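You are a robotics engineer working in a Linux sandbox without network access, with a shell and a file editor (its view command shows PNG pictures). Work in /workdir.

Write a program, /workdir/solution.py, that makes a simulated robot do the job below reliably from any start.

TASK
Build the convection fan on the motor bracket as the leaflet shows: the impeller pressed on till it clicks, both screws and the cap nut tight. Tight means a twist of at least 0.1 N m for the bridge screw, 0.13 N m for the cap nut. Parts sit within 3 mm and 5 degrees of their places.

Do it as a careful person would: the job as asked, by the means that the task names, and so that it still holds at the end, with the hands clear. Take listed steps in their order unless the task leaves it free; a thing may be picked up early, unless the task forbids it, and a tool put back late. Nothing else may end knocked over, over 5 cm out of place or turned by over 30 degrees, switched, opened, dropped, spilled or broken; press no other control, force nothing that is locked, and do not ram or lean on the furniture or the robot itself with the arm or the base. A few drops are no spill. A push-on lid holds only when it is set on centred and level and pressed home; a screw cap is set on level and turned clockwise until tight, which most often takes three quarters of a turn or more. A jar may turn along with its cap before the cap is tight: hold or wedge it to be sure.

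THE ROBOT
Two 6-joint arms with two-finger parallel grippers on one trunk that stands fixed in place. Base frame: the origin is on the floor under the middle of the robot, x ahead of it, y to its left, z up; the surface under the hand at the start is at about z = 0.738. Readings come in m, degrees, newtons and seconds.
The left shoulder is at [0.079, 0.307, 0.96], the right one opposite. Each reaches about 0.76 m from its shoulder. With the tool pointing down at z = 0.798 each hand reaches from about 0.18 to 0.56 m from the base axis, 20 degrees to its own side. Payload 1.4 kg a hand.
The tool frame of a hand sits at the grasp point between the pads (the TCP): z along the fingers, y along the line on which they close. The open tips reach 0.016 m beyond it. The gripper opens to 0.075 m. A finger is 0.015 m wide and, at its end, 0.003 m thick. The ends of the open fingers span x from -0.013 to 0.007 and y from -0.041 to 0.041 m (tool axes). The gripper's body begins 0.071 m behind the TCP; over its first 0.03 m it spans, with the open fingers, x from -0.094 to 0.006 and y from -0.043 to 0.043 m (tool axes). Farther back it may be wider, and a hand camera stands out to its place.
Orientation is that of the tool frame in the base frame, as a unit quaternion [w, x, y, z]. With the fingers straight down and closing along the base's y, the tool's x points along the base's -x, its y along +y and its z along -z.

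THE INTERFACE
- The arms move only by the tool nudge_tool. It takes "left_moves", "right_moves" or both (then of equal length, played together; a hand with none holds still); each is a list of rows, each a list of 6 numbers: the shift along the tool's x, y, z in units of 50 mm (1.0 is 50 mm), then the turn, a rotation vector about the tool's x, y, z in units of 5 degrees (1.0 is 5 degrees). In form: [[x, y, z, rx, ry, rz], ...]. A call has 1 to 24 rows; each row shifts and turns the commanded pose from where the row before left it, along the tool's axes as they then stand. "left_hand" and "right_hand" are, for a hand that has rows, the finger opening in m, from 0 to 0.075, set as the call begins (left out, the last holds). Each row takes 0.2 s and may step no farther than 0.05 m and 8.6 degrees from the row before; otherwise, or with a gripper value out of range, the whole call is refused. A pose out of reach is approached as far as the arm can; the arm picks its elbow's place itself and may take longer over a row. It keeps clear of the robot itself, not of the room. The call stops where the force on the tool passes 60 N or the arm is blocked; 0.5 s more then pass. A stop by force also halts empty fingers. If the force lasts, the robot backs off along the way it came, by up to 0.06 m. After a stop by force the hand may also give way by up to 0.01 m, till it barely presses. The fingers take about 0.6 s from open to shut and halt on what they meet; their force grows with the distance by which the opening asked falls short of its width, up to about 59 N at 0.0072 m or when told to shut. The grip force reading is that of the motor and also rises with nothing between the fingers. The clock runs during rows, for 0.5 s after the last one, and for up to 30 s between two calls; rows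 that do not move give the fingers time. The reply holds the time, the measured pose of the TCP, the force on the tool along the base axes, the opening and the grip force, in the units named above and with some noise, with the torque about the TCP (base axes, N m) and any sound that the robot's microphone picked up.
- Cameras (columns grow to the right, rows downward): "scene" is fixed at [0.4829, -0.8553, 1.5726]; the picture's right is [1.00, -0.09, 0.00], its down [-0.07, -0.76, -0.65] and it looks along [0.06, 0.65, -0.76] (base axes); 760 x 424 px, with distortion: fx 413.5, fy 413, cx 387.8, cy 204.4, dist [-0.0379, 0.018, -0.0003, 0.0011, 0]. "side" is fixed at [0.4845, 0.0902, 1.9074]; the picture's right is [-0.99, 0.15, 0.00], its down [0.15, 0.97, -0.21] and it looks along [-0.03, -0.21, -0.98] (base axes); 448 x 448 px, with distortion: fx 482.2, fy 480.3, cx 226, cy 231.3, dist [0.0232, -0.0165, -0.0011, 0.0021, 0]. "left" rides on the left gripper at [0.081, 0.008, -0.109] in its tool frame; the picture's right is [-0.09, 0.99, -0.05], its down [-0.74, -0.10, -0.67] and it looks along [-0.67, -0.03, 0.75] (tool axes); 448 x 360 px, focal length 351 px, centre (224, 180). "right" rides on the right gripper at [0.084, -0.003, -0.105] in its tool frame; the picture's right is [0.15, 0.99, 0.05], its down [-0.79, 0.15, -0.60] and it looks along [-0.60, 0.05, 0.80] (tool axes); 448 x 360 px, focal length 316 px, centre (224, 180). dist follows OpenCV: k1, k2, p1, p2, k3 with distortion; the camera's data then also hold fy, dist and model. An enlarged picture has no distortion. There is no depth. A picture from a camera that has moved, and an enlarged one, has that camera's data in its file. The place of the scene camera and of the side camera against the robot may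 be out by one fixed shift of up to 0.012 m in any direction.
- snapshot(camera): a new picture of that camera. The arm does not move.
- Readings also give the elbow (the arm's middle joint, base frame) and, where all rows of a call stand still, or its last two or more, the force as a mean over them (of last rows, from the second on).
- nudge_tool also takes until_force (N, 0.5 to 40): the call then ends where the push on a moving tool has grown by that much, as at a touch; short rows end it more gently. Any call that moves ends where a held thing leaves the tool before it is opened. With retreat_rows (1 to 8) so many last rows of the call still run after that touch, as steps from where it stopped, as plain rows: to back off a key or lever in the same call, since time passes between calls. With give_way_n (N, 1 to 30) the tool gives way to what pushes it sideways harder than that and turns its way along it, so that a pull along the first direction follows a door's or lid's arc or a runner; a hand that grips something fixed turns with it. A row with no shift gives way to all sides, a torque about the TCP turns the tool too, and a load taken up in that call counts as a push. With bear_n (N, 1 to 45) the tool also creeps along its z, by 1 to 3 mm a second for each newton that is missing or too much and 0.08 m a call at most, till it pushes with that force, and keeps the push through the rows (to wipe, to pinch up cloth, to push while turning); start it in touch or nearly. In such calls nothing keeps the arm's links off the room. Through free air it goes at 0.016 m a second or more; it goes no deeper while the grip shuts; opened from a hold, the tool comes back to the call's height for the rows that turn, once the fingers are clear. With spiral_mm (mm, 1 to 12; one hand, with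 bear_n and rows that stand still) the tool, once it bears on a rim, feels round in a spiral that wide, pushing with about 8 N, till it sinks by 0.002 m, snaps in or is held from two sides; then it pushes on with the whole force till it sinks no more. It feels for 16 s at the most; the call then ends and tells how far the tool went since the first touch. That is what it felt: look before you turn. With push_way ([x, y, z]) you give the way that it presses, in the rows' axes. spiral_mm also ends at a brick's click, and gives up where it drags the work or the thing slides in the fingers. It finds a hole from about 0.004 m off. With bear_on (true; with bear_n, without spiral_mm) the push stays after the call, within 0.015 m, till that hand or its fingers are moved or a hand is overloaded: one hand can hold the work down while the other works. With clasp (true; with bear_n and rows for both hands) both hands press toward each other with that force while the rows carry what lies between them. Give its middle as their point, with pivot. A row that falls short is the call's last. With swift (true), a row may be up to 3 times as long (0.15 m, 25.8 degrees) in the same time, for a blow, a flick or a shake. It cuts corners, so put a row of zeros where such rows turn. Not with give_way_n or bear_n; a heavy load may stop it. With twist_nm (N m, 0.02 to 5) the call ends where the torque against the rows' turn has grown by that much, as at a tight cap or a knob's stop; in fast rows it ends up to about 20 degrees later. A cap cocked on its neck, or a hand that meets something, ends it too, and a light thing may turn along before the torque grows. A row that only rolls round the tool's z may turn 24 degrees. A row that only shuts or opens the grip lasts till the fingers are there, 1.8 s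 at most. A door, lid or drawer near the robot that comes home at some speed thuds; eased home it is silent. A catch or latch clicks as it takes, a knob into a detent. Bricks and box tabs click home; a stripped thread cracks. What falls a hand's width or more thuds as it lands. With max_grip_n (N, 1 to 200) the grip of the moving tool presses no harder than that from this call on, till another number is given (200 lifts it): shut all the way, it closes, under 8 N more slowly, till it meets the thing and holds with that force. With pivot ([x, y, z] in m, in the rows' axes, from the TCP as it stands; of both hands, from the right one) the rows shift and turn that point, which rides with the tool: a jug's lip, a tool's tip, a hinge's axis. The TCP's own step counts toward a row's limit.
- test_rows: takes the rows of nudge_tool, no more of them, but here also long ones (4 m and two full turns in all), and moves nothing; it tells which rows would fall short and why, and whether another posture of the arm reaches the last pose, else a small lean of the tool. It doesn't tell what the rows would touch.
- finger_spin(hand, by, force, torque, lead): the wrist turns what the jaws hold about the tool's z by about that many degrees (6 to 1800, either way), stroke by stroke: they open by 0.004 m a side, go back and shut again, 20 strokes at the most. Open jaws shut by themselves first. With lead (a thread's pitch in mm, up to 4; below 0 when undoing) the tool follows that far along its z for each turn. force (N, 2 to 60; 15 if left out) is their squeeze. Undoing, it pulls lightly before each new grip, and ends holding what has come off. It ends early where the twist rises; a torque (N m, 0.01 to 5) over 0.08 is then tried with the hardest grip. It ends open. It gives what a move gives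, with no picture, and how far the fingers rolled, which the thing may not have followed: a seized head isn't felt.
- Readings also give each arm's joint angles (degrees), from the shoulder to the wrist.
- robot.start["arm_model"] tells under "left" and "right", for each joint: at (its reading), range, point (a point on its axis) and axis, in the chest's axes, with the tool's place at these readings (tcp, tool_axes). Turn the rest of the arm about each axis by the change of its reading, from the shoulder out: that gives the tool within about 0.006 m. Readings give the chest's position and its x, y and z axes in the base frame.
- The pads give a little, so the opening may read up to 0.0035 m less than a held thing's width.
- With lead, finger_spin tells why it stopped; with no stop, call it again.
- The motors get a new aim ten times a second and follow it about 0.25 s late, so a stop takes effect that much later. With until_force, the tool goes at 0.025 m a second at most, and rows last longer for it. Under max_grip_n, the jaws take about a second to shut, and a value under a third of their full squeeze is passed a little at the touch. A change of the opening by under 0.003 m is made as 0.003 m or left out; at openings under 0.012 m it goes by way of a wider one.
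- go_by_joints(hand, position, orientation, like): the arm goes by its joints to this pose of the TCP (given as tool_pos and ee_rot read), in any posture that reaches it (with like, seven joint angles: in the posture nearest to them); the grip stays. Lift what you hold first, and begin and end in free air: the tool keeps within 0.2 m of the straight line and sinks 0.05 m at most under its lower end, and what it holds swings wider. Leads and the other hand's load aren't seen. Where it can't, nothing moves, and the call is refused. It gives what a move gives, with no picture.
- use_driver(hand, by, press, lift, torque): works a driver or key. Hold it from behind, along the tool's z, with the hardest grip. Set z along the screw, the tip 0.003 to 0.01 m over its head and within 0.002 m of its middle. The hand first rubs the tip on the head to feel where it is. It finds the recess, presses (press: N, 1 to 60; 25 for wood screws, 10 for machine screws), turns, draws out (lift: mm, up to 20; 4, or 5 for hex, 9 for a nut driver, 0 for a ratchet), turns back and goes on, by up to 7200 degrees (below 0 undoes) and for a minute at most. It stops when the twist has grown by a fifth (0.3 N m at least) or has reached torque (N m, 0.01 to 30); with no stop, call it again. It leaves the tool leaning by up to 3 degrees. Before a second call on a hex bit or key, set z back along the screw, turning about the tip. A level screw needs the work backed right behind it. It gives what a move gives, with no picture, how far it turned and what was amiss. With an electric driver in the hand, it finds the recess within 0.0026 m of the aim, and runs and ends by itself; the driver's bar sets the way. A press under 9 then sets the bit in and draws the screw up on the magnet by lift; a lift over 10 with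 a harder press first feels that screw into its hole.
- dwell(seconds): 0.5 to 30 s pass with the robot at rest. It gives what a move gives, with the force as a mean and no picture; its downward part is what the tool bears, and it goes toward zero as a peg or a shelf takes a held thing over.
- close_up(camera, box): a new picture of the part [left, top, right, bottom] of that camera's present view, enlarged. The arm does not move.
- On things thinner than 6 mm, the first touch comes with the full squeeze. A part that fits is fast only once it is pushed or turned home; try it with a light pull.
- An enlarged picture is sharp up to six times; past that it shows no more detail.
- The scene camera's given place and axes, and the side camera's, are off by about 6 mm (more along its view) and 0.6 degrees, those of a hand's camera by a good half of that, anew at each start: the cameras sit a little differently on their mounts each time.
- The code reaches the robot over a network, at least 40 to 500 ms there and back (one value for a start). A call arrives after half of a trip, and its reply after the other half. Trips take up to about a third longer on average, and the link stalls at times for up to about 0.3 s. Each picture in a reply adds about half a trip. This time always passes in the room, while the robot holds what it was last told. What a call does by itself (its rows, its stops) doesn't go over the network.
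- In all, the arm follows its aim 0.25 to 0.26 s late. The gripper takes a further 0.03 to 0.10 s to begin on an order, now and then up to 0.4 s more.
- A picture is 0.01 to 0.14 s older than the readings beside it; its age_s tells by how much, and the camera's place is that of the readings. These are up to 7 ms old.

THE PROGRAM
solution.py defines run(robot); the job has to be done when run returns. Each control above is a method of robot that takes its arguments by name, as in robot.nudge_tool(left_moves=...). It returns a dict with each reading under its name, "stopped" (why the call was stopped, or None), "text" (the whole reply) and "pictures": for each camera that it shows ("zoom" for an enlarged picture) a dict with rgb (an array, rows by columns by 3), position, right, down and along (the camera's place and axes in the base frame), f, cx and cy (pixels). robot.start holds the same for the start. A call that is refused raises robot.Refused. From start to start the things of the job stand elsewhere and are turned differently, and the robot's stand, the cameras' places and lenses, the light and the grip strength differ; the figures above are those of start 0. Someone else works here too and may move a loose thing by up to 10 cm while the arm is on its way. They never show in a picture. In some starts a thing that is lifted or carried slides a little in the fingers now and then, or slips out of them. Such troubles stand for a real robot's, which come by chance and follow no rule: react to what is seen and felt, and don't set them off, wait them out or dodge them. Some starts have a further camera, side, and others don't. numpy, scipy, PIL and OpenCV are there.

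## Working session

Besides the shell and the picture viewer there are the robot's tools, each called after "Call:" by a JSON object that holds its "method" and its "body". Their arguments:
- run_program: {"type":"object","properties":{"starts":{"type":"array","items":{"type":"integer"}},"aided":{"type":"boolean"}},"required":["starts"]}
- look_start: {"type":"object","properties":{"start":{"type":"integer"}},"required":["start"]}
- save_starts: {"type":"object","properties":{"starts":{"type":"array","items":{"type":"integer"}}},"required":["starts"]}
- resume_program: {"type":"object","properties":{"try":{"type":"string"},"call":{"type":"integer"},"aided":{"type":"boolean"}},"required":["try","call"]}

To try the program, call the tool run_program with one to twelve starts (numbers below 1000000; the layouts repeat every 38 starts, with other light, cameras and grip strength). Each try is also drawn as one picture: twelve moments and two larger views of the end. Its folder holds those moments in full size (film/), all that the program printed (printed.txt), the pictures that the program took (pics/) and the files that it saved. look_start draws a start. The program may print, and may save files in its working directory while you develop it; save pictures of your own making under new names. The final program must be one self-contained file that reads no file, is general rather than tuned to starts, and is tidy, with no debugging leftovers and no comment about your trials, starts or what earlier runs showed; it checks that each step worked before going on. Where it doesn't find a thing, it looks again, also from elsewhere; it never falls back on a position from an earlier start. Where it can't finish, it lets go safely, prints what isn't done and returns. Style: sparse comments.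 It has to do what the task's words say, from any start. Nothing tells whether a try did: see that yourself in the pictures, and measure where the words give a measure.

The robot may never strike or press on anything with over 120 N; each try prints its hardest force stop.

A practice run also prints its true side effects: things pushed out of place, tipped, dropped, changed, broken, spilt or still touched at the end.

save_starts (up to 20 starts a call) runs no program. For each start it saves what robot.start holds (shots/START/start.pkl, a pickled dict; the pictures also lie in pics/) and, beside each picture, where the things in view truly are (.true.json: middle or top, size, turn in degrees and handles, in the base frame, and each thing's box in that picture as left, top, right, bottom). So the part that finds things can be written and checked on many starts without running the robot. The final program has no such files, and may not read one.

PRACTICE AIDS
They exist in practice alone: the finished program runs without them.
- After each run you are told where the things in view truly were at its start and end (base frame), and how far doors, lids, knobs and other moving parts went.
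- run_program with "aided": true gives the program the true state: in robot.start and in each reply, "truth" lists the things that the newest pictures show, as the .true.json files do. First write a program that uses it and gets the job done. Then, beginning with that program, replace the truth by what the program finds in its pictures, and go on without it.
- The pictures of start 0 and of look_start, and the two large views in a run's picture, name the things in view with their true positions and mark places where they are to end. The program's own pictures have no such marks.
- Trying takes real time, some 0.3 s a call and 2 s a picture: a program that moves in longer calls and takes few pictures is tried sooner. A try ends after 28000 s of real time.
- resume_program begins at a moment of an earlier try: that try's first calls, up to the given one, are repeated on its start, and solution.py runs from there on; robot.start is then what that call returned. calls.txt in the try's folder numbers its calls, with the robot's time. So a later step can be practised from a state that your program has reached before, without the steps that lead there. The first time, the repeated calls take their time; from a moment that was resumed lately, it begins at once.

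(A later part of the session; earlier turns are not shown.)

```bash
cd /workdir && cat src/f_arm.py src/g_world.py
```

```text
# ---------------------------------------------------------------- arms

STILL = [0.0] * 6
ROW = np.repeat([0.05, 5 * DEG], 3)
WOBBLE = deviations(0.7, 0.7, 0.15, 0.15)
SAG = np.array([0, 0.4, 0.1, 1.3, 1.4, 0]) * DEG
LASH = np.array([0.13, 0.06, 0.02, 0.04, 0.1, 0.06]) * DEG
RATTLE = np.array([0.08, 0.04, 0.03, 0.04, 0.06, 0.04]) * DEG
STIFFNESS = np.array([80, 80, 80, 10, 10, 10])
FRICTION = np.array([0.42, 0, 0, 0.72, 0.72, 0.72]) * DEG
LOADED_FRICTION = np.array([0, 1.1, 1.0, 1.2, 1.2, 0]) * DEG
UNEVEN = np.array([0.06, 0.13, 0.18, 0.14, 0.08, 0.08, 0.04, 0.08, 0.1, 0.1, 0.06, 0.06]) * DEG


def camera_pose(picture):
    U, _, V = np.linalg.svd(np.array([picture['right'], picture['down'], picture['along']], float).T)
    return pose(picture['position'], U @ V)


class Drag(Belief):
    """Learns how far the command has to run ahead of each joint, against friction and the weight in the hand."""

    def __init__(self):
        super().__init__()
        self.lasting, self.local, self.weight = self.add(UNEVEN + 0.03 * DEG), self.add(UNEVEN), self.add([0])

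    def lead(self, load, lever, way):
        bias, band = (self.x[self.lasting] + self.x[self.local]).reshape(2, 6)
        return bias + way * (band + FRICTION + LOADED_FRICTION * abs(load)) + self.x[self.weight] * lever / STIFFNESS

    def carry(self, weight):
        self.fade(self.weight, 0, (0.3 * weight) ** 2)
        self.x[self.weight] = weight


class Arm:
    """Moves one arm by its joints, makes up for their friction and tells where the tool truly is."""
    busy = False

    def __init__(self, robot, side, belief):
        self.robot, self.side, self.belief, self.drag = robot, side, belief, Drag()
        self.mirror = 1 if side == 'right' else -1
        model = robot.start['arm_model'][side]
        self.base = np.array(model['point'][0]) * [1, 1, 0] + robot.start['chest position']
        self.q, self.play, self.held, self.hold = self.angles(model['at']), np.zeros(6), None, None
        self.offset = belief.add(np.array([0.5, 0.7, 0.6, 3, 2.5, 2.5]) * DEG)
        self.sag = belief.add(np.array([0, 0.3, 0.4, 0.5, 0.8, 0.1]) * DEG)
        self.stand = belief.add(deviations(14, 12, 0.8, 0.1))
        self.wobble, self.rattle = belief.add(WOBBLE), belief.add(RATTLE)
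        trimmed = pose(self.base + [0.35, 0, -0.08], hand_axes(0))
        self.settle(inverse(trimmed, self.base))
        belief.learn(lambda: (self.pose() - trimmed)[:3, 3], self.slots(), np.eye(3) / (2.5 * MM) ** 2)
        self.read(robot.start)
        self.aim, self.heard = forward(self.q, self.base), ''
        tool = pose(robot.start[side + '_tool_pos'], (np.array(model['tool_axes']) @ robot.start['chest axes']).T)
        self.mount = twist(untwist(inv(tool) @ camera_pose(robot.start['pictures'][side])))
        self.camera = Frame(belief, self, self.mount, deviations(2.5, 3, 0.4, 0.4))
        eye = self.mount[:3, 3] / MM
        cube = apply(pose(eye, self.mount[:3, :3]), list(itertools.product((-12, 12), (-12, 12), (-24, 0))))
        boom = [(x, eye[1] + y, eye[2] + z) for x in (-20, eye[0]) for y in (-8, 8) for z in (-16, -3)]
        self.hulls = HAND_HULLS + [Hull(cube), Hull(boom)]
        self.corners = np.vstack([hull.corners for hull in self.hulls])

    def angles(self, j):
        return np.array([self.mirror * j[0], j[1], j[3] - 90, j[4], self.mirror * (j[5] - 90), self.mirror * j[6]]) * DEG

    def read(self, reply):
        self.reply = reply
        q = self.angles(reply[self.side + '_joint angles'])
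        T = forward(q, self.base)
        R = Rotation.from_quat(np.roll(reply[self.side + '_ee_rot'], -1)).as_matrix()
        miss = untwist(pose(reply[self.side + '_tool_pos'] - T[:3, 3], R @ T[:3, :3].T))
        weight = np.array([17, 17, 17, 1, 1, 1])
        J = jacobian(q, self.base) * weight[:, None]
        self.settle(q + solve(J.T @ J + np.eye(6), J.T @ (miss * weight)))
        self.width = reply[self.side + '_grip_width']

    def settle(self, q):
        step, self.q = q - self.q, q
        self.play = np.clip(self.play + np.where(abs(step) > 0.1 * DEG, step / (0.1 * DEG), 0), -1, 1)
        self.load = self.loads(q)[0]
        keep = np.exp(-abs(step).max() / (40 * DEG))
        self.belief.fade(self.wobble, keep, np.diag(WOBBLE ** 2) * (1 - keep ** 2))
        self.drag.fade(self.drag.local, keep, np.diag(UNEVEN ** 2) * (1 - keep ** 2))
        self.shake(np.exp(-abs(step).max() / (3 * DEG)))

    def shake(self, keep=0.0, size=1.0):
        self.belief.fade(self.rattle, keep, np.diag((size * RATTLE) ** 2) * (1 - keep ** 2))

    def loads(self, q):
        """How heavily gravity loads each joint, and the joints' levers to the fingertips."""
        places, axes, T = chain(q, self.base)
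        arms = apply(T, [(-0.04, 0, -0.12), (0, 0, 0.012)])[:, None] - places
        hand, tips = axes[:, 0] * arms[..., 1] - axes[:, 1] * arms[..., 0]
        return -(hand + tips * self.drag.x[self.drag.weight] / 16) / 0.3, tips

    def error(self, load):
        return self.belief.x[self.offset] + self.belief.x[self.rattle] - LASH * self.play + (self.belief.x[self.sag] + SAG) * load

    def root(self):
        x = self.belief.x[self.stand]
        return pose(self.base + x[:3], rot(x[3:]))

    def pose(self, q=None):
        q = self.q + self.error(self.load) if q is None else q + self.error(self.loads(q)[0])
        return self.root() @ forward(q, np.zeros(3)) @ twist(self.belief.x[self.wobble])

    def slots(self):
        return self.offset + self.sag + self.stand + self.wobble + self.rattle

    def joints(self, T):
        """The joint readings at which the tool is truly at T."""
        q = inverse(inv(self.root()) @ T @ twist(-self.belief.x[self.wobble]), np.zeros(3))
        return q - self.error(self.loads(q - self.belief.x[self.offset])[0])

    def command(self, q, way=0, push=0):
        """The joint command under which joints that move this way arrive at q, with that push downward."""
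        load, lever = self.loads(q)
        lead = self.drag.lead(load, lever, way) - push * lever / STIFFNESS
        return np.clip(q + lead, LOWEST - 1.5 * DEG, HIGHEST + 2 * DEG)

    def rows_to(self, q):
        start, goal = self.aim, forward(q, self.base)
        x = untwist(inv(start) @ goal)
        rows, n = [], int(max(norm(x[:3]) / 0.048, norm(x[3:]) / (8.3 * DEG))) + 1
        for k in range(n):
            row = untwist(inv(self.aim) @ between(start, goal, (k + 1) / n))
            self.aim = self.aim @ twist(row)
            rows.append((row / ROW).tolist())
        return rows

    def send(self, rows, opening=None, **options):
        """Plays rows. Tells whether they ran to their end; a stop that was not asked for is trouble."""
        if opening is not None:
            options[self.side + '_hand'] = float(np.clip(opening, 0, 0.075))
        for k in range(0, len(rows), 24):
            reply = self.robot.nudge_tool(**{self.side + '_moves': rows[k:k + 24]}, **options)
            options.pop(self.side + '_hand', None)
            self.read(reply)
            self.heard += ' '.join(line for line in reply['text'].split('\n') if line.startswith('heard'))
            if reply['stopped'] or 'out of reach' in reply['text']:
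                self.relax()
                if 'until_force' in options or 'twist_nm' in options:
                    return False
                raise Trouble(f'the {self.side} arm was stopped: {reply["stopped"] or "out of reach"}')
        return True

    def follow(self, route, opening=None, rest=1, free=True, push=0, **options):
        """Goes through a list of joint readings, a row or more for each."""
        rows, last, way, run = [], self.q, np.zeros(6), np.zeros(6)
        least = (0.1 if len(route) > 1 else 0.02) * DEG
        for k, q in enumerate(route):
            ahead = route[min(k + 1, len(route) - 1)] - last
            ahead = np.where(abs(ahead) > 0.2 * DEG, ahead, route[-1] - last)
            turned = np.where(abs(ahead) > least, np.sign(ahead), way)
            run = np.where(turned == way, run, 0) + abs(q - last)
            way = turned
            if k == 0:
                rows += self.rows_to(self.command(last, 0.8 * way))
            command = self.command(q + LASH * (way - self.play) * abs(way), way, push)
            rows += self.rows_to(command)
            last = q
        ended = self.send(rows + [STILL] * rest, opening, **options)
        if ended and free and rest:
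            loads = self.loads(last)
            self.drag.learn(lambda: self.drag.lead(*loads, way) - command + self.q, list(range(len(self.drag.x))),
                            np.diag((run > (0.7 * DEG if len(route) > 1 else least)) / (0.14 * DEG) ** 2))
        return ended

    def trim(self, point, goal, tolerance, yaw=None, lower=True, tries=8):
        """Brings a point of the tool to the goal by wrist and shoulder; without `lower`, all but the shoulder's part."""
        for _ in range(tries):
            T, J, step = self.pose(), jacobian(self.q, self.base, point), np.zeros(6)
            miss = np.append(goal - apply(T, point), 0 if yaw is None else wrap(yaw - bearing(T[:3, 1])))
            step[[1, 3, 4, 5]] = solve(np.vstack([J[:3], np.eye(6)[5] if yaw is None else J[5]])[:, [1, 3, 4, 5]], miss)
            rates = J[:3] if lower else J[:2] - np.outer(J[:2, 1], J[2] / J[2, 1])
            effect = abs(step) * (norm(rates, axis=0) + (yaw is not None) * 0.026 * abs(J[5]))
            say('  trim', effect[[1, 3, 4, 5]] * np.sign(step[[1, 3, 4, 5]]) / MM)
            if effect.max() < tolerance:
                break
            self.follow([np.clip(self.q + step * (effect >= tolerance), LOWEST, HIGHEST)])

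    def downward(self, point):
        """The shoulder's turn that lowers a point of the tool by a metre, and the way that the point goes with it."""
        way = jacobian(self.q, self.base, point)[:3, 1]
        return np.eye(6)[1] / -way[2], way / -way[2]

    def rise(self, height, step):
        line = self.line(self.pose(), pose(UP * height) @ self.pose(), step)
        self.follow([np.clip(q, LOWEST, HIGHEST) for q in line])

    def line(self, start, goal, step=0.02):
        x = untwist(inv(start) @ goal)
        n = int(max(norm(x[:3]) / step, norm(x[3:]) / (6 * DEG))) + 1
        return [self.joints(between(start, goal, (k + 1) / n)) for k in range(n)]

    def go(self, goal, step=0.01, **options):
        route = self.line(self.pose(), goal, step)
        if min(map(slack, route)) < min(slack(self.q), 0) - 1.5 * DEG:
            raise Trouble(f'the {self.side} arm cannot reach that far')
        self.follow(route, **options)

    def relax(self):
        """Takes all strain off the joints where they stand, and makes the commanded pose known again."""
        self.aim = forward(self.command(self.q), self.base)
        turn = np.roll(Rotation.from_matrix(self.aim[:3, :3]).as_quat(), 1)
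        try:
            self.read(self.robot.go_by_joints(hand=self.side, position=self.aim[:3, 3].tolist(),
                                              orientation=turn.tolist()))
        except self.robot.Refused:
            self.aim = forward(self.q, self.base)

    def grip(self, opening, force=200, wait=2):
        self.send([STILL] * wait, opening, max_grip_n=force)

    def balls(self, q):
        """Centres and radii of balls round the arm's links, and then round the hand."""
        places, _, T = chain(q, self.base)
        links = [places[k] + share * (places[k + 1] - places[k]) for k in (1, 2) for share in (0.25, 0.5, 0.75, 1)]
        hand = apply(T, [(-0.045, 0, -0.1), self.mount[:3, 3], (-0.02, 0, -0.025)])
        return np.vstack([links, places[4], hand]), np.array([55, 55, 55, 60, 60, 55, 50, 50, 50, 70, 35, 55]) * MM

    def surface(self, q):
        """Points on the links and on the shut hand."""
        centres, radii = self.balls(q)
        ways = np.array([way for way in itertools.product((-1, 0, 1), repeat=3) if any(way)])
        links = centres[:-3, None] + radii[:-3, None, None] * ways / norm(ways, axis=1)[:, None]
        hand = np.vstack([np.linspace(a, b, 7) for hull in self.hulls + FINGER_HULLS
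                          for a, b in itertools.combinations(hull.corners, 2)])
        return np.vstack([*links, apply(self.pose(q), np.vstack([hand, hand * [1, -1, 1]]))])

    def distance(self, points, width):
        """How far points in the tool's frame are from the fingers, and from the rest of the hand."""
        folded = points.copy()
        folded[:, 1] = abs(points[:, 1]) - width / 2
        return (np.min([hull.distance(folded) for hull in FINGER_HULLS], 0),
                np.min([hull.distance(points) for hull in self.hulls], 0))

    def hides(self, eye, points, own):
        hidden = np.zeros(len(points), bool)
        if not own:
            rays = points - eye
            for centre, radius in list(zip(*self.balls(self.q)))[:-3]:
                share = (rays @ (centre - eye) / (rays ** 2).sum(1)).clip(0, 1)
                hidden |= norm(eye + share[:, None] * rays - centre, axis=1) < radius
        T = inv(self.pose())
        eye, points = apply(T, eye), apply(T, points)
        hidden |= covered(HAND_HULLS if own else self.hulls, eye, points, 3 * MM)
        shift = np.array([0, self.width / 2, 0])
        for flip in ([1, 1, 1], [1, -1, 1]):
            hidden |= covered(FINGER_HULLS, eye * flip - shift, points * flip - shift, (0.2 if own else 1.5) * MM)
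        return hidden


# ---------------------------------------------------------------- the bench

class Bench:
    """The cameras, the arms and the things, and the ways to measure where they are."""

    def __init__(self, robot):
        self.robot, self.belief, self.things = robot, Belief(), []
        self.top = Frame(self.belief, None, pose(UP * 0.738), deviations(0, 8, 0.05, 0))
        self.arms = [Arm(robot, side, self.belief) for side in ('left', 'right')]
        self.lenses = robot.start['pictures']
        self.cameras = {arm.side: arm.camera for arm in self.arms}
        self.clutter = np.zeros((0, 3))
        self.fixed = [name for name in self.lenses if name not in self.cameras]
        for name in self.fixed:
            self.cameras[name] = Frame(self.belief, None, camera_pose(self.lenses[name]), deviations(8, 11, 0.6, 0.6))

    def level(self):
        return self.top.place()[2]

    def add(self, kind, T, errors, shapes=None):
        thing = Thing(kind, shapes or DRAWINGS[kind], self.belief, self.top, inv(self.top.pose()) @ T, np.zeros(6))
        thing.loosen(thing.doubt(errors, pivot=thing.middle * [1, 1, thing.kind == 'screw']))
        self.things.append(thing)
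        return thing

    def forget(self, thing):
        self.things.remove(thing)
        if thing.own[-1] == len(self.belief.x) - 1:
            self.belief.x, self.belief.P = self.belief.x[:-6], self.belief.P[:-6, :-6]

    def shoot(self, camera, box=None):
        if box is None:
            picture = self.robot.snapshot(camera=camera)['pictures'][camera]
        else:
            picture = self.robot.close_up(camera=camera, box=[int(round(b)) for b in box])['pictures']['zoom']
        for arm in self.arms:
            if arm.side == camera:
                axes = (camera_pose(picture) @ inv(arm.mount))[:3, :3]
                arm.q = inverse(pose(picture['position'] - axes @ arm.mount[:3, 3], axes), arm.base)
        return View(picture, self.cameras[camera])

    def zoom(self, camera, point, radius):
        """An enlarged picture of a ball round the point, or None if that is out of sight."""
        lens = self.lenses[camera]
        size, p = np.array(np.shape(lens['rgb'])[1::-1]), apply(inv(self.cameras[camera].pose()), point)
        u = p[:2] / max(p[2], 1e-3)
        u = u * (1 + lens.get('dist', [0])[0] * min(u @ u, 1)) * lens['f'] + [lens['cx'], lens['cy']]
        if (u < 0).any() or (u > size).any():
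            return None
        half = size / 2 * np.clip(2 * radius / p[2] * lens['f'] / size.min(), 1 / 6, 1)
        if half[0] > 0.45 * size[0]:
            return self.shoot(camera)
        u = np.clip(u, half, size - half)
        return self.shoot(camera, np.concatenate([u - half, u + half]))

    def hider(self, view, *ignored):
        """A test for whether points in the camera's frame are hidden by the hands or by other things."""
        C = view.frame.pose()
        others = [(thing, inv(thing.pose()) @ C) for thing in self.things if thing not in ignored]

        def hidden(points):
            out = np.zeros(len(points), bool)
            rays = points / norm(points, axis=1)[:, None]
            for thing, T in others:
                middle = apply(inv(T), thing.middle)
                if (middle @ middle - (rays @ middle) ** 2).min() < (thing.size + 2 * MM) ** 2:
                    out |= covered(thing.shapes, T[:3, 3], apply(T, points - rays * 0.8 * MM), 0.3 * MM)
            for arm in self.arms:
                out |= arm.hides(C[:3, 3], apply(C, points), arm.camera is view.frame)
            return out
        return hidden

    def take(self, view, frame, fit):
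        slots = sorted(set(view.frame.slots()) ^ set(frame.slots()))
        self.belief.learn(lambda: untwist(inv(view.frame.pose() @ fit.T) @ frame.pose()), slots, fit.info, fit.pull)

    def compare(self, view, thing, doubt=0, turn=0):
        T, spread_ = self.belief.relation(view.frame, thing)
        if T[2, 3] < 0.03:
            return None
        guesses = []
        for M in thing.turns(turn):
            R = np.kron(np.eye(2), M[:3, :3])
            guesses.append((T @ M, R.T @ spread_ @ R + doubt))
        return match(view, thing.shapes, guesses, self.hider(view, thing))

    def measure(self, view, thing, doubt=None, least=0.45, turn=0):
        """Looks for a thing at its expected place, or shifted and turned, and learns from it. Tells if it is there."""
        if view is None:
            return False
        fit = self.compare(view, thing)
        if doubt is not None and (fit is None or fit.score < 0.8 or fit.strain > 20):
            shifted = self.compare(view, thing, doubt, turn)
            if shifted and shifted.good(least) and not (fit and fit.good(shifted.score - 0.07) and fit.strain < 25):
                thing.loosen(doubt)
                thing.T, fit = inv(thing.parent.pose()) @ view.frame.pose() @ shifted.expected, shifted
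        if fit and fit.good(least):
            self.take(view, thing, fit)
            return True
        return False

    def measure_fingers(self, arm, view):
        guess = self.belief.relation(view.frame, arm)
        fit = match(view, finger_lines(arm.width), [guess], lambda points: np.zeros(len(points), bool))
        if fit and fit.score > 0.5:
            self.take(view, arm, fit)
```

```bash
cd /workdir && cat src/h_space.py src/i_plan.py
```

```text
# ---------------------------------------------------------------- free space

FAR = 0.025


def body_distance(points, base):
    shelf = np.maximum(points[:, 0] - 0.18, points[:, 2] - 0.86)
    return np.minimum(shelf, norm(points[:, :2] - base[:2], axis=1) - 0.09)


def awkwardness(q):
    room = slack(q) / DEG
    return np.inf if room < 3 else 0.15 * max(0, 9 - room) + 0.15 * q[5] ** 2 + 0.8 * q[4] ** 2


def tightness(room, wanted=6 * MM):
    return np.inf if room < 1.2 * MM else 6 * max(0, 1 - room / wanted) ** 2


class Space:
    """What an arm has to keep clear of."""

    def __init__(self, bench, arm, without=(), extra=()):
        self.arm, self.level = arm, bench.level()
        things = [thing for thing in bench.things if thing not in without and thing is not arm.held]
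        arms = [other.surface(other.q) for other in bench.arms if other is not arm and other.busy]
        self.points = np.vstack([bench.clutter, *extra, *arms] + [apply(thing.pose(), thing.skin) for thing in things])
        self.tree = cKDTree(self.points)

    def near(self, T, floor=-np.inf):
        """The points near the hand and above a floor, in the tool's frame."""
        p = apply(inv(T), self.points)
        return p[(abs(p - (0, 0, -0.09)) < (0.145, 0.09, 0.135)).all(1) & (self.points[:, 2] > floor)]

    def hand_room(self, T, width, floor=-np.inf):
        corners = apply(T, self.arm.corners)
        return np.concatenate([*self.arm.distance(self.near(T, floor), width), corners[:, 2] - self.level - 3 * MM,
                               body_distance(corners, self.arm.base), [FAR]]).min()

    def link_room(self, q):
        centres, radii = self.arm.balls(q)
        return (np.minimum(self.tree.query(centres, distance_upper_bound=0.1)[0], centres[:, 2] - self.level) - radii)[:-3].min()

    def room(self, q, width):
        T = self.arm.pose(q)
        tips = apply(T, [(0, width / 2, 0.016), (0, -width / 2, 0.016)])
        room = min(self.hand_room(T, width), self.link_room(q), tips[:, 2].min() - self.level)
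        if self.arm.held:
            load = apply(T @ self.arm.held.local(), self.arm.held.skin[::1 + len(self.arm.held.skin) // 250])
            room = min(room, self.tree.query(load, distance_upper_bound=FAR)[0].min(),
                       load[:, 2].min() - self.level, body_distance(load, self.arm.base).min())
        return room

    def raised(self, q, height):
        T = forward(q, self.arm.base)
        if height <= T[2, 3]:
            return q
        T[2, 3] = height
        return np.clip(inverse(T, self.arm.base), LOWEST + 3 * DEG, HIGHEST - 3 * DEG)

    def detours(self, start, goal):
        yield []
        low = min(forward(q, self.arm.base)[2, 3] for q in (start, goal))
        for rise in (0.03, 0.06, 0.09, 0.12, 0.15, 0.19, 0.24):
            yield [self.raised(start, low + rise), self.raised(goal, low + rise)]
        for height, rise in itertools.product((0.2, 0.28), (0.05, 0.12, 0.2)):
            hub = inverse(pose([0.3, 0, self.level + height], hand_axes(0, 15 * DEG)), self.arm.base * UP)
            hubs = [np.concatenate([q[:1], hub[1:5], q[5:] / 2]) for q in (start, goal)]
            yield [self.raised(start, low + rise), *hubs, self.raised(goal, low + rise)]

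    def steps(self, stops):
        route = []
        for a, b in zip(stops, stops[1:]):
            x = untwist(inv(forward(a, self.arm.base)) @ forward(b, self.arm.base))
            n = int(np.ceil(max(norm(x[:3]) / 0.028, norm(x[3:]) / (7 * DEG), abs(b - a).max() / (8 * DEG)) - 1e-6))
            route += [a + (b - a) * (k + 1) / n for k in range(n)]
        before = ([stops[0]] * 2 + route)[-2]
        return route[:-1] + [before + (stops[-1] - before) * share for share in (0.6, 0.9, 1)]

    def route(self, goal, width):
        """Joint readings that lead to the goal by the lowest way that has room."""
        ends = [(self.arm.pose(q)[:3, 3], self.room(q, width)) for q in (self.arm.q, goal)]
        least = min(4 * MM, min(room for _, room in ends) - 2 * MM)
        best, best_lack = None, np.inf
        for detour in self.detours(self.arm.q, goal):
            route, lack = self.steps([self.arm.q, *detour, goal]), 0
            for q in route:
                place, room = self.arm.pose(q)[:3, 3], self.room(q, width)
                wanted = min(0.02, *(end_room - 2 * MM + 0.2 * norm(place - end) for end, end_room in ends))
                lack = max(lack, wanted - room) if room > least else np.inf
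                if lack >= best_lack - MM:
                    break
            else:
                best, best_lack = route, lack
            if best_lack < MM:
                break
        if best is None:
            raise Trouble(f'the {self.arm.side} arm finds no free way')
        return best


# ---------------------------------------------------------------- planning

PAD, TIP = UP * 10.5 * MM, UP * 16.3 * MM
TILTS = np.array([-32, -25, -18, -9, 0, 8, 16, 24, 32, 39, 45, 50]) * DEG
TURNS = np.arange(24) * 15 * DEG
RELEASE = 7 * MM


def upright(T):
    return T[2, 2] > 0.9


def closing_ways(kind, T):
    """The bearings along which the jaws can close on a part."""
    if kind in ('stator', 'bridge'):
        return bearing(T[:3, 1]) + TURNS[::12] if abs(T[2, 1]) < 0.3 else []
    if abs(T[2, 2]) < 0.9:
        return bearing(T[:3, 2]) + TURNS[6::12]
    return yaw_of(T) + (TURNS[::4] if kind == 'disc' else TURNS)


class Hold:
    """One way for an arm to take a thing that stands at T."""

    def __init__(self, space, thing, T, grip, way, tilt):
        x, z, width, floor, cost = grip
        self.space, self.arm, self.thing, self.tilt, self.width = space, space.arm, thing, tilt, width * MM
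        self.spot = np.array([x, 0, z]) * MM
        pad = apply(T, self.spot)
        depth = 5.8 * MM * (np.cos(tilt) + abs(np.sin(tilt)))
        pad[2] = max(pad[2], (T[2, 3] if upright(T) else space.level) + (floor + 2.5) * MM + depth)
        self.floor = pad[2] - depth - 0.8 * MM
        self.tool = pose(pad, hand_axes(way - np.pi / 2, tilt)) @ pose(-PAD)
        self.grip = inv(T) @ self.tool
        self.key = (self.arm.side, grip, tilt, np.sign(self.grip[1, 1]) * (SYMMETRY.get(thing.kind, 0) > 3),
                    round(self.grip[2, 2], 2), round(way - yaw_of(T), 2) * (thing.kind == 'bracket'))
        self.cost = cost + 0.5 * (tilt / (45 * DEG)) ** 2
        self.checked, self.room, self.opening, self.back = False, 0, None, None

    def check(self):
        """Adds what reach and room cost, and settles the opening and the way in."""
        if not self.checked:
            self.checked = True
            q = self.arm.joints(self.tool)
            self.cost += awkwardness(q)
            if self.cost < np.inf:
                self.room = min(self.clearance(), self.space.link_room(q))
                self.cost += tightness(self.room)
        return self.cost

    def clearance(self):
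        own = apply(inv(self.grip), self.thing.skin)
        wide = own[(abs(own[:, 1]) > self.width / 2 + 0.7 * MM) & (apply(self.tool, own)[:, 2] > self.floor)]
        room = min(self.space.hand_room(self.tool, self.width, self.floor), self.arm.distance(own, 0)[1].min() + 2 * MM)
        if room < MM:
            return room
        points = np.vstack([wide, self.space.near(self.tool, self.floor)])
        gaps = np.array([2.5, 4, 6, 9]) * MM
        rooms = np.minimum.accumulate([self.arm.distance(points, self.width + 2 * gap)[0].min(initial=FAR) for gap in gaps])
        best = np.minimum(rooms, gaps).argmax()
        self.opening = self.width + 2 * gaps[best]
        ways = []
        for back in (-self.tool[:3, 2], (UP - self.tool[:3, 2]) / 2, UP):
            if slack(self.arm.joints(pose(back * 0.045) @ self.tool)) > DEG:
                ways.append((min(self.space.hand_room(pose(back * d) @ self.tool, self.opening, self.floor)
                                 for d in (0.008, 0.018, 0.03, 0.045)), back))
                if ways[-1][0] > min(rooms[best], 6 * MM):
                    break
        way_room, self.back = max(ways, key=lambda way: way[0], default=(0, None))
        return min(room, rooms[best], gaps[best] + MM, way_room)


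class Target:
    """Poses at any of which a thing is to end, coming down from `rise` above; it may be let go `short` of them."""

    def __init__(self, poses, rise, tilt_cost, short=0.0):
        self.poses, self.rise, self.tilt_cost, self.short, self.costs = poses, rise, tilt_cost, short, {}

    def best(self, space, grip, width):
        """The cost, the pose and the height of release that suit a thing held in this way."""
        tilt = angle_between((self.poses[0] @ grip)[:3, 2], -UP)
        best, options = (np.inf, None, 0), []
        for T in self.poses if self.tilt_cost(tilt) < np.inf else []:
            cost = awkwardness(space.arm.joints(pose(UP * self.rise) @ T @ grip))
            if cost < np.inf:
                options.append(((cost + awkwardness(space.arm.joints(T @ grip))) / 2 + self.tilt_cost(tilt), T))
        for cost, T in sorted(options, key=lambda option: option[0]):
            room = space.link_room(space.arm.joints(T @ grip))
            heights = [*np.arange(self.rise, self.short, -0.015), *np.linspace(self.short, 0, int(self.short / 0.003) + 1)]
            for height in heights:
                tool = pose(UP * height) @ T @ grip
                if cost + tightness(room, 4 * MM) >= best[0]:
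                    break
                floor = apply(tool, [(-0.005, 0, 0.0163), (0.006, 0, 0.0163)])[:, 2].min() + MM
                room = min(room, space.hand_room(tool, width, floor), space.hand_room(tool, width + RELEASE, floor))
                total = cost + tightness(room, 4 * MM) + 100 * height
                if height <= self.short and total < best[0]:
                    best = total, T, height
        return best

    def cost(self, hold, space):
        if hold.key not in self.costs:
            self.costs[hold.key] = self.best(space, hold.grip, hold.width)[0]
        return self.costs[hold.key]


class Plan:
    """Works out how to take one thing and where to put it."""

    def __init__(self, bench, thing, without=(), extra=()):
        self.bench, self.thing = bench, thing
        self.spaces = {arm: Space(bench, arm, (thing, *without), extra) for arm in bench.arms}

    def holds(self, T):
        holds = []
        for arm, space in self.spaces.items():
            reach = norm((T[:3, 3] - arm.base)[:2])
            for way, tilt in itertools.product(closing_ways(self.thing.kind, T), TILTS):
                roll = wrap(way - np.pi / 2 - bearing(T[:3, 3] - arm.base))
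                if abs(roll) < 125 * DEG and reach < 0.57 + 0.3 * np.sin(tilt) * np.cos(roll) - 0.04 * np.cos(roll):
                    for grip in GRIPS[self.thing.kind]:
                        holds.append(Hold(space, self.thing, T, grip, way, tilt))
                        holds[-1].cost += 0.1 * roll ** 2
        return sorted(holds, key=lambda hold: hold.cost)

    def direct(self, T, target=None, limit=np.inf):
        """The cheapest hold that takes the thing from T to the target, with its cost."""
        best = None
        onward = [(hold, target.cost(hold, hold.space) if target else 0) for hold in self.holds(T)]
        for hold, cost in sorted(onward, key=lambda pair: pair[0].cost + pair[1]):
            if hold.cost + cost + 0.15 >= limit:
                break
            if hold.check() + cost < limit:
                best, limit = hold, hold.cost + cost
        return (limit, best) if best else (np.inf, None)

    def resting(self):
        """The attitudes in which the thing may be laid down, the best first."""
        if self.thing.kind == 'screw':
            return [LYING_SCREW]
        return [np.eye(4)]

    def spots(self, builder, keep_clear):
        """Free places on the bench, the handiest first, each with a cost."""
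        space, level = self.spaces[builder], self.bench.level()
        grid = np.array(list(itertools.product(np.arange(0.26, 0.68, 0.01), np.arange(-0.6, 0.6, 0.01))))
        radius = norm(apply(self.resting()[0], self.thing.skin - self.thing.middle)[:, :2], axis=1).max()
        room = cKDTree(np.vstack([space.points, *keep_clear])[:, :2]).query(grid)[0] - radius
        edge = self.bench.inland(grid) - radius
        cost = (15 * np.maximum(abs(norm(grid - builder.base[:2], axis=1) - 0.37) - 0.05, 0)
                + 50 * np.maximum(0.04 - room, 0) + 30 * np.maximum(0.03 - edge, 0)
                + 2 * norm(grid - self.thing.place()[:2], axis=1))
        cost[(room < 0.008) | (edge < 0.003)] = np.inf
        while cost.min() < np.inf:
            k = cost.argmin()
            yield cost[k], np.append(grid[k], level)
            cost[norm(grid - grid[k], axis=1) < 0.035] = np.inf

    def halfway(self, holds, target, builder, keep_clear=()):
        """The cheapest hold and resting pose from which the thing gets on to the target, with the whole cost."""
        best, tried = (np.inf, None, None), 0
        for spot_cost, spot in itertools.islice(self.spots(builder, keep_clear), 150):
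            if tried >= 8 or spot_cost + holds[0].cost > best[0]:
                break
            attitude = self.resting()[0]
            poses = [yawed(turn, spot) @ pose(-apply(attitude, self.thing.middle) * [1, 1, 0]) @ attitude for turn in TURNS]
            alike = SYMMETRY.get(self.thing.kind, 0) < 3 and upright(attitude)
            reached = False
            for group in [poses] if alike else [[T] for T in poses[::2]]:
                down = Target(group, 0.03, lambda tilt: 0)
                cost, hold = min(((hold.cost + down.cost(hold, hold.space) + spot_cost, hold) for hold in holds),
                                 key=lambda pair: pair[0])
                reached |= cost < np.inf
                if cost < best[0]:
                    T = down.best(hold.space, hold.grip, hold.width)[1]
                    if T is not None:
                        cost += min(self.direct(T, target, best[0] - cost)[0], 12 + 3 * spot_cost)
                        if cost < best[0]:
                            best = cost, hold, T
            tried += reached
        return best

    def some_holds(self):
        """A few good and unlike holds for the thing as it stands."""
        chosen = []
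        for hold in sorted(self.holds(self.thing.pose()), key=Hold.check):
            like = [other for other in chosen if other.arm is hold.arm]
            if hold.cost < np.inf and len(like) < 5 and all(
                    norm(untwist(inv(other.tool) @ hold.tool)[3:]) > 22 * DEG for other in like):
                chosen.append(hold)
        return chosen
```

```bash
cd /workdir && cat src/j_skills.py
```

```text
# ---------------------------------------------------------------- handling

class Lost(Trouble):
    """A thing is not where it was thought to be."""

    def __init__(self, thing):
        super().__init__(f'the {thing.kind} is not where it should be')
        self.thing = thing


class Seat:
    """Where a part belongs on the bracket, and the rim of the other part at which it is threaded on."""

    def __init__(self, kind, x, z, guide, rim, top):
        self.kind, self.guide, self.part = kind, guide, None
        self.place, self.rim, self.top = np.array([x, 0, z]) * MM, np.array([x, 0, rim]) * MM, top * MM


def leaflet():
    on_shaft = ('rotor', 118.7, 126.7)
    return [*(Seat('long spacer', x, 7, 'bracket', 58, 58) for x in (-26, 26)),
            Seat('rotor', 0, 8, 'bracket', 18, 50), Seat('stator', 0, 23, 'bracket', 58, 126.7),
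            *(Seat('short spacer', x, 43, 'bracket', 58, 58) for x in (-26, 26)),
            Seat('bush', 0, 43, *on_shaft), Seat('bridge', 0, 55, *on_shaft),
            *(Seat('screw', x, 57.5, 'bridge', 9, 64) for x in (-26, 26)),
            Seat('disc', 0, 73, *on_shaft), Seat('collar', 0, 85, *on_shaft), Seat('impeller', 0, 97, *on_shaft),
            Seat('washer', 0, 112, *on_shaft), Seat('nut', 0, 121, *on_shaft)]


class Hands(Bench):
    """Takes things, carries them and puts them in place."""

    def __init__(self, robot):
        super().__init__(robot)
        self.parked, self.mounted = set(), {}

    def travel(self, arm, T, opening=None):
        for other in self.arms:
            if other is not arm and not other.busy:
                self.park(other)
        self.parked.discard(arm)
        self.move(arm, T, opening)

    def move(self, arm, T, opening=None):
        goal = np.clip(arm.joints(T), LOWEST + DEG, HIGHEST - DEG)
        arm.follow(Space(self, arm).route(goal, max(arm.width, opening or 0)), opening)

    def park(self, arm):
        if arm not in self.parked:
            self.move(arm, pose(arm.base + [0.2, -0.22 * arm.mirror, 0.02], hand_axes(-0.8 * arm.mirror, 10 * DEG)))
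            self.parked.add(arm)

    def look(self, arm, thing, doubt=None, turn=0):
        """Measures a thing, and its neighbours, with the arm's camera."""
        view = self.zoom(arm.side, thing.place(thing.middle), thing.size + 0.008 + (0 if doubt is None else 2.4 * doubt[0, 0] ** 0.5))
        found = self.measure(view, thing, doubt, turn=turn)
        if found:
            self.measure_others(view, thing.place(), thing.size + 0.02, thing)
        return found

    def measure_others(self, view, point, radius, *done):
        near = [thing for thing in self.things
                if thing not in done and norm(apply(thing.pose(), thing.skin) - point, axis=1).min() < radius]
        for thing in sorted(near, key=lambda thing: -thing.size):
            self.measure(view, thing, least=0.5)

    def pick(self, hold):
        arm, thing = hold.arm, hold.thing

        def aim(distance):
            return pose(hold.back * distance) @ thing.pose() @ hold.grip
        space, before = Space(self, arm), thing.pose()
        wide = min(hold.width + 0.026, 0.075)
        distance = max((0.045, 0.065, 0.09, 0.12), key=lambda d: (
            slack(arm.joints(aim(d))) > 0, min(space.hand_room(aim(d), wide), 0.012)))
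        self.travel(arm, aim(distance), wide)
        if not self.look(arm, thing, thing.doubt(deviations(6, 0, 0, 6), pivot=thing.middle), np.pi):
            raise Lost(thing)
        if norm(untwist(inv(before) @ thing.pose()) / deviations(6, 6, 8, 8)) > 1:
            raise Trouble(f'the {thing.kind} has moved')
        if space.hand_room(aim(distance), hold.opening) > 6 * MM:
            distance = min(distance, thing.height + 6 * MM)
        arm.relax()
        arm.go(aim(distance), opening=hold.opening)
        if not self.look(arm, thing, thing.doubt(deviations(1.5, 0.5, 0, 1))):
            raise Lost(thing)
        tolerance = np.clip(0.25 * hold.room, 0.5 * MM, 1.2 * MM)
        if hold.room < 5 * MM:
            arm.trim(PAD, apply(aim(distance), PAD), tolerance, tries=4)
        start = arm.pose()
        arm.follow(arm.line(start, pose(apply(aim(0), PAD) - apply(start, PAD)) @ start, 4 * MM))
        arm.trim(PAD, apply(aim(0), PAD), 1.2 * MM, tries=3)
        say('pick miss', (arm.pose() - aim(0))[:3] @ [*PAD, 1] / MM)
        arm.send(arm.rows_to(arm.command(arm.q)) + [STILL] * 4, 0, max_grip_n=200)
        say('width', arm.width / MM, arm.reply[arm.side + '_grasp_force'])
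        if not -4 * MM < arm.width - hold.width < 3 * MM:
            arm.grip(hold.opening)
            arm.go(aim(0.04))
            raise Trouble(f'the grip on the {thing.kind} missed')
        self.attach(hold)
        arm.drag.carry(thing.weight)
        arm.rise(0.03, 5 * MM)

    def attach(self, hold):
        """The jaws have centred and squared the thing."""
        arm, thing = hold.arm, hold.thing
        T = inv(arm.pose()) @ thing.pose()
        spot, across = apply(T, hold.spot), np.array([0, 1.0, 0])
        width = T[:3, 1] * np.sign(T[1, 1]) if thing.kind in ('stator', 'bridge') else across - T[:3, 2] * T[1, 2]
        thing.fix(arm, arm.pose() @ pose(spot * [1, 0, 1], swing(width, across)) @ pose(-spot) @ T)
        thing.loosen(thing.doubt(np.array([1 * MM, 0.4 * MM, 0.8 * MM, 0.5 * DEG, DEG, 0.5 * DEG]), arm.pose()[:3, :3], hold.spot))
        arm.held, arm.hold = thing, hold

    def check_held(self, arm, view):
        thing, errors = arm.held, np.array([3 * MM, 0.2 * MM, 3 * MM, 0.3 * DEG, 6 * DEG, 0.3 * DEG])
        slip = thing.doubt(errors, arm.pose()[:3, :3], arm.hold.spot)
        if thing.kind in ('disc', 'impeller', 'bracket'):
            slip += thing.doubt(deviations(0, 0, 0, 4), pivot=arm.hold.spot)
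        thing.loosen(slip / 2500)
        if arm.width < arm.hold.width - 4 * MM or not self.measure(view, thing, slip, 0.4, np.pi * (thing.kind == 'impeller')):
            raise Lost(thing)

    def release(self, arm, parent, errors, rise):
        thing = arm.held
        thing.weight = max(arm.drag.x[arm.drag.weight][0], 0)
        arm.drag.carry(0)
        arm.send(arm.rows_to(arm.command(arm.q, push=1)) + [STILL])
        thing.fix(parent, thing.pose())
        thing.loosen(thing.doubt(errors))
        arm.held = None
        arm.send(arm.rows_to(arm.command(arm.q)) + [STILL] * 2, arm.hold.width + RELEASE)
        arm.rise(rise, 8 * MM)

    def inspect(self, arm, rim, cameras=()):
        """Measures the held part and what stands round the rim that it is to meet."""
        thing = arm.held
        middle = thing.place(thing.middle * [1, 1, min(1, 0.02 / thing.middle[2])])
        centre, radius = (middle + rim) / 2, norm(middle - rim) / 2 + min(thing.size, 0.06) + 4 * MM
        for camera in (arm.side, *cameras):
            view = self.zoom(camera, centre, radius)
            if camera == arm.side:
                self.check_held(arm, view)
            else:
                self.measure(view, thing, least=0.55)
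            self.measure_others(view, rim, radius + 0.03, thing)

    def wiggle(self, arm, T, size, keyed):
        """Leans lightly downward and shakes the held part to and fro about the tool pose T."""
        q, rows = arm.joints(T), []
        down = arm.downward(PAD)[0]
        for k, (a, b) in enumerate([(1, 0), (0, 1), (1, 1), (1, -1)]):
            for side in (1, -1):
                way = np.array([0, 1, 0, a * side, b * side, keyed * side * (-1) ** (k // 2)])
                shift = way * [0, 0, 0, size / 0.24, size / 0.2, size / 0.3] + down * (2 + k) * MM
                rows += arm.rows_to(arm.command(q + shift, way)) + [STILL]
        arm.send(rows + arm.rows_to(arm.command(q)))

    def touch(self, arm, guide, spot, over):
        """Learns the held part's height by setting it down on a spot of the guide."""
        thing = arm.held
        arm.go(over(guide.place(spot), 5 * MM), 5 * MM)
        for depth in (2 * MM, 5 * MM, 8 * MM):
            arm.go(over(guide.place(spot), -depth), 2 * MM, free=False)
            say('touch', (thing.place() - guide.place(spot)) / MM, arm.reply[arm.side + '_contact_force'])
            if arm.reply[arm.side + '_contact_force'][2] > 2.2:
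                self.belief.learn(lambda: (thing.place() - guide.place(spot))[2:], thing.slots() + guide.slots(),
                                  np.eye(1) / (0.3 * MM) ** 2)
                break
        arm.rise(4 * MM, 2 * MM)

    def mount(self, arm, seat, goal, short):
        thing, bracket, guide = arm.held, self.mounted['bracket'], self.mounted[seat.guide]
        goal = inv(bracket.pose()) @ goal

        def over(point, height):
            return pose(point + UP * height, (bracket.pose() @ goal)[:3, :3]) @ inv(thing.local())

        def rim():
            return guide.place(seat.rim)

        def depth():
            return (rim() - thing.place())[2]
        clear = bracket.place()[2] + seat.top + 0.015 - rim()[2]
        self.travel(arm, over(rim(), clear))
        self.inspect(arm, rim())
        arm.relax()
        keyed = thing.kind in ('stator', 'bridge')
        point = thing.local()[:3, 3]
        if thing.kind == 'screw':
            self.touch(arm, guide, seat.rim * [1.27, 1, 1], over)
        for attempt in range(8):
            down, way = arm.downward(point)
            arm.follow(arm.line(over(rim(), -depth()), over(rim() - way * 4 * MM, 0), 4 * MM))
            if attempt % 2 == 0:
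                self.inspect(arm, rim(), self.fixed if attempt == 2 else ())
            offset = rot(UP * 2.4 * attempt)[0] * 0.45 * MM * np.sqrt(attempt)
            yaw = bearing(over(rim(), 0)[:3, 1]) if keyed else None
            arm.trim(thing.local()[:3, 3], rim() + offset, 0.3 * MM if seat.guide == 'bracket' else 0.5 * MM, yaw, False)
            way = 4.5 * MM - depth()
            arm.follow([arm.q + down * way * share for share in (0.25, 0.5, 0.75, 1)], free=False)
            say('peck', thing.kind, attempt, (thing.place() - rim()) / MM, arm.reply[arm.side + '_contact_force'])
            if depth() < 2.2 * MM:
                self.wiggle(arm, arm.pose(), 5 * MM, keyed)
                say('wiggled', (thing.place() - rim()) / MM)
            if depth() > 2.2 * MM:
                break
        else:
            raise Trouble(f'the {thing.kind} does not go on')
        home = bracket.place(seat.place)

        def height():
            return (thing.place() - home)[2]
        snags = 0
        while snags < 3 and height() > short + 1.2 * MM:
            wanted = max(height() - (0.016 if height() + seat.place[2] > 0.09 else 0.01), short or -3 * MM)
            arm.follow(arm.line(over(home, height()), over(home, wanted), 4 * MM), free=False)
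            say('slide', wanted / MM, (thing.place() - home) / MM, arm.reply[arm.side + '_contact_force'])
            stuck = height()
            if stuck > max(wanted + 3 * MM, 2 * MM):
                arm.follow([arm.joints(over(home, stuck + 1.5 * MM))], free=False)
                self.wiggle(arm, over(home, stuck), 9 * MM, keyed)
                snags += 1
                say('wiggled', (thing.place() - home) / MM)
            elif wanted <= short:
                break
        if thing.kind == 'impeller':
            self.press(arm, lambda: over(home, height()), height)
        self.release(arm, bracket, np.zeros(6), bracket.place()[2] + seat.top + 0.015 - thing.place()[2])
        thing.fix(bracket, bracket.pose() @ goal)
        thing.loosen(thing.doubt(deviations(0.2, 2, 1.5, 0.5) if thing.kind == 'rotor' else deviations(0.5, 2, 0.5, 0.7)))
        if seat.guide == 'rotor' or thing.kind == 'stator':
            self.mounted['rotor'].loosen(self.mounted['rotor'].doubt(deviations(0.05, 0, 0.5, 0)))
        self.mounted[thing.kind], seat.part = thing, thing
        self.measure_others(self.zoom(arm.side, bracket.place(UP * 0.05), 0.08), bracket.place(), 0.08)
        say('seated', self.look(arm, thing), thing.local()[:3, 3] / MM, thing.local()[:2, 2] / DEG)



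    def press(self, arm, upright_pose, height):
        arm.heard = ''
        for push in range(8, 57, 6):
            arm.send(arm.rows_to(arm.command(arm.joints(upright_pose()), push=push)) + [STILL])
            say('press', push, height() / MM, (arm.q - arm.joints(upright_pose())) / DEG, arm.reply[arm.side + '_contact_force'])
            if 'click' in arm.heard or 'snap' in arm.heard:
                break

    def sector(self, arm, space, tool, axis, width):
        """The longest run of clockwise turns about a vertical axis through which the hand can take this pose."""
        def free(turn):
            T = yawed(turn, axis) @ pose(-axis) @ tool
            return slack(arm.joints(T)) > 2 * DEG and space.hand_room(T, width, apply(T, TIP)[2] + 4 * MM) > 3 * MM
        turns = arm.joints(tool)[5] - np.arange(-104, 105, 8) * DEG
        return max((list(run) for good, run in itertools.groupby(turns, free) if good), key=len, default=[])

    def tighten(self, seat, level):
        thing, bracket = seat.part, self.mounted['bracket']
        opening = GRIPS[thing.kind][0][2] * MM + 8 * MM

        def at(turn, lift=0.0):
            return pose(bracket.place([seat.place[0], 0, level + lift]), hand_axes(turn)) @ pose(-TIP)
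        turns, arm = max(((self.sector(arm, Space(self, arm, (thing,)), at(0), thing.place(), opening), arm)
                          for arm in self.arms), key=lambda pair: len(pair[0]) - 2 * (pair[1] in self.parked))
        say('sector', arm.side, turns[0] / DEG, turns[-1] / DEG)
        self.travel(arm, at(turns[0], 0.025), opening)
        self.look(arm, self.mounted[seat.guide])
        arm.go(at(turns[0]), 4 * MM)
        stops = 0
        for stroke in range(30):
            if stroke % 4 == 0:
                arm.relax()
            ended = arm.follow([arm.q] + [arm.joints(at(turn)) for turn in turns], 0, 0, False, twist_nm=0.14)
            say('stroke', stroke, ended, apply(inv(bracket.pose()) @ arm.pose(), TIP) / MM, arm.width / MM, arm.reply[arm.side + '_wrist_torque'][2], tr(thing.kind), tr('rotor'))
            stops = 0 if ended else stops + 1
            arm.send(arm.rows_to(arm.command(arm.q)) + [STILL], opening)
            if stops == 2:
                break
            back = [arm.joints(at(turn, MM)) for turn in turns[::-1]]
            arm.follow([q for q in back[:-1] if q[5] < arm.q[5]] + back[-1:], rest=0, free=False)
        arm.rise(0.025, 5 * MM)
        say('tight', self.look(arm, thing, thing.doubt(deviations(0.3, 4, 0.5, 0))), thing.local()[:3, 3] / MM)
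        arm.rise(bracket.place()[2] + 0.145 - apply(arm.pose(), TIP)[2], 0.01)
    def wedge(self, arm):
        """Puts shut fingertips between two vanes of the impeller, so that the rotor cannot turn along."""
        impeller = self.mounted['impeller']
        space, toward = Space(self, arm, (impeller,)), bearing(arm.base - impeller.place())

        def at(gap, tilt, roll, lift=0.0):
            gap += wrap(yaw_of(impeller.pose()) + np.pi / 8 - gap, np.pi / 4)
            axes = hand_axes(np.pi + (gap + toward) / 2, tilt) @ rot(UP * roll)
            return pose(impeller.place() + rot(UP * gap) @ [0.053, 0, 0.011 + lift], axes) @ pose(-TIP)

        def cost(way):
            return 2 * (way[0] - toward + 0.5) ** 2 + 9 * (way[1] - 65 * DEG) ** 2 + (way[2] > 0) + sum(
                awkwardness(q) + tightness(space.room(q, 0), 0.02) for q in (arm.joints(at(*way, h)) for h in (0, 0.05)))
        first = toward + wrap(yaw_of(impeller.pose()) + np.pi / 8 - toward, np.pi / 4)
        way = min(itertools.product(first + np.arange(-1, 2) * np.pi / 4, np.array([55, 65, 75]) * DEG,
                                    np.array([-90, 90]) * DEG), key=cost)
        say('wedge', np.array(way) / DEG, toward / DEG, cost(way))
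        self.travel(arm, at(*way, 0.05), 0.003)
        arm.relax()
        for lift in (0.022, 0):
            if not self.look(arm, impeller, impeller.doubt(deviations(0.5, 0.3, 0.3, 4)), np.pi):
                raise Trouble('the impeller cannot be made out')
            arm.go(at(*way, lift), 5 * MM)
        arm.busy = True
```

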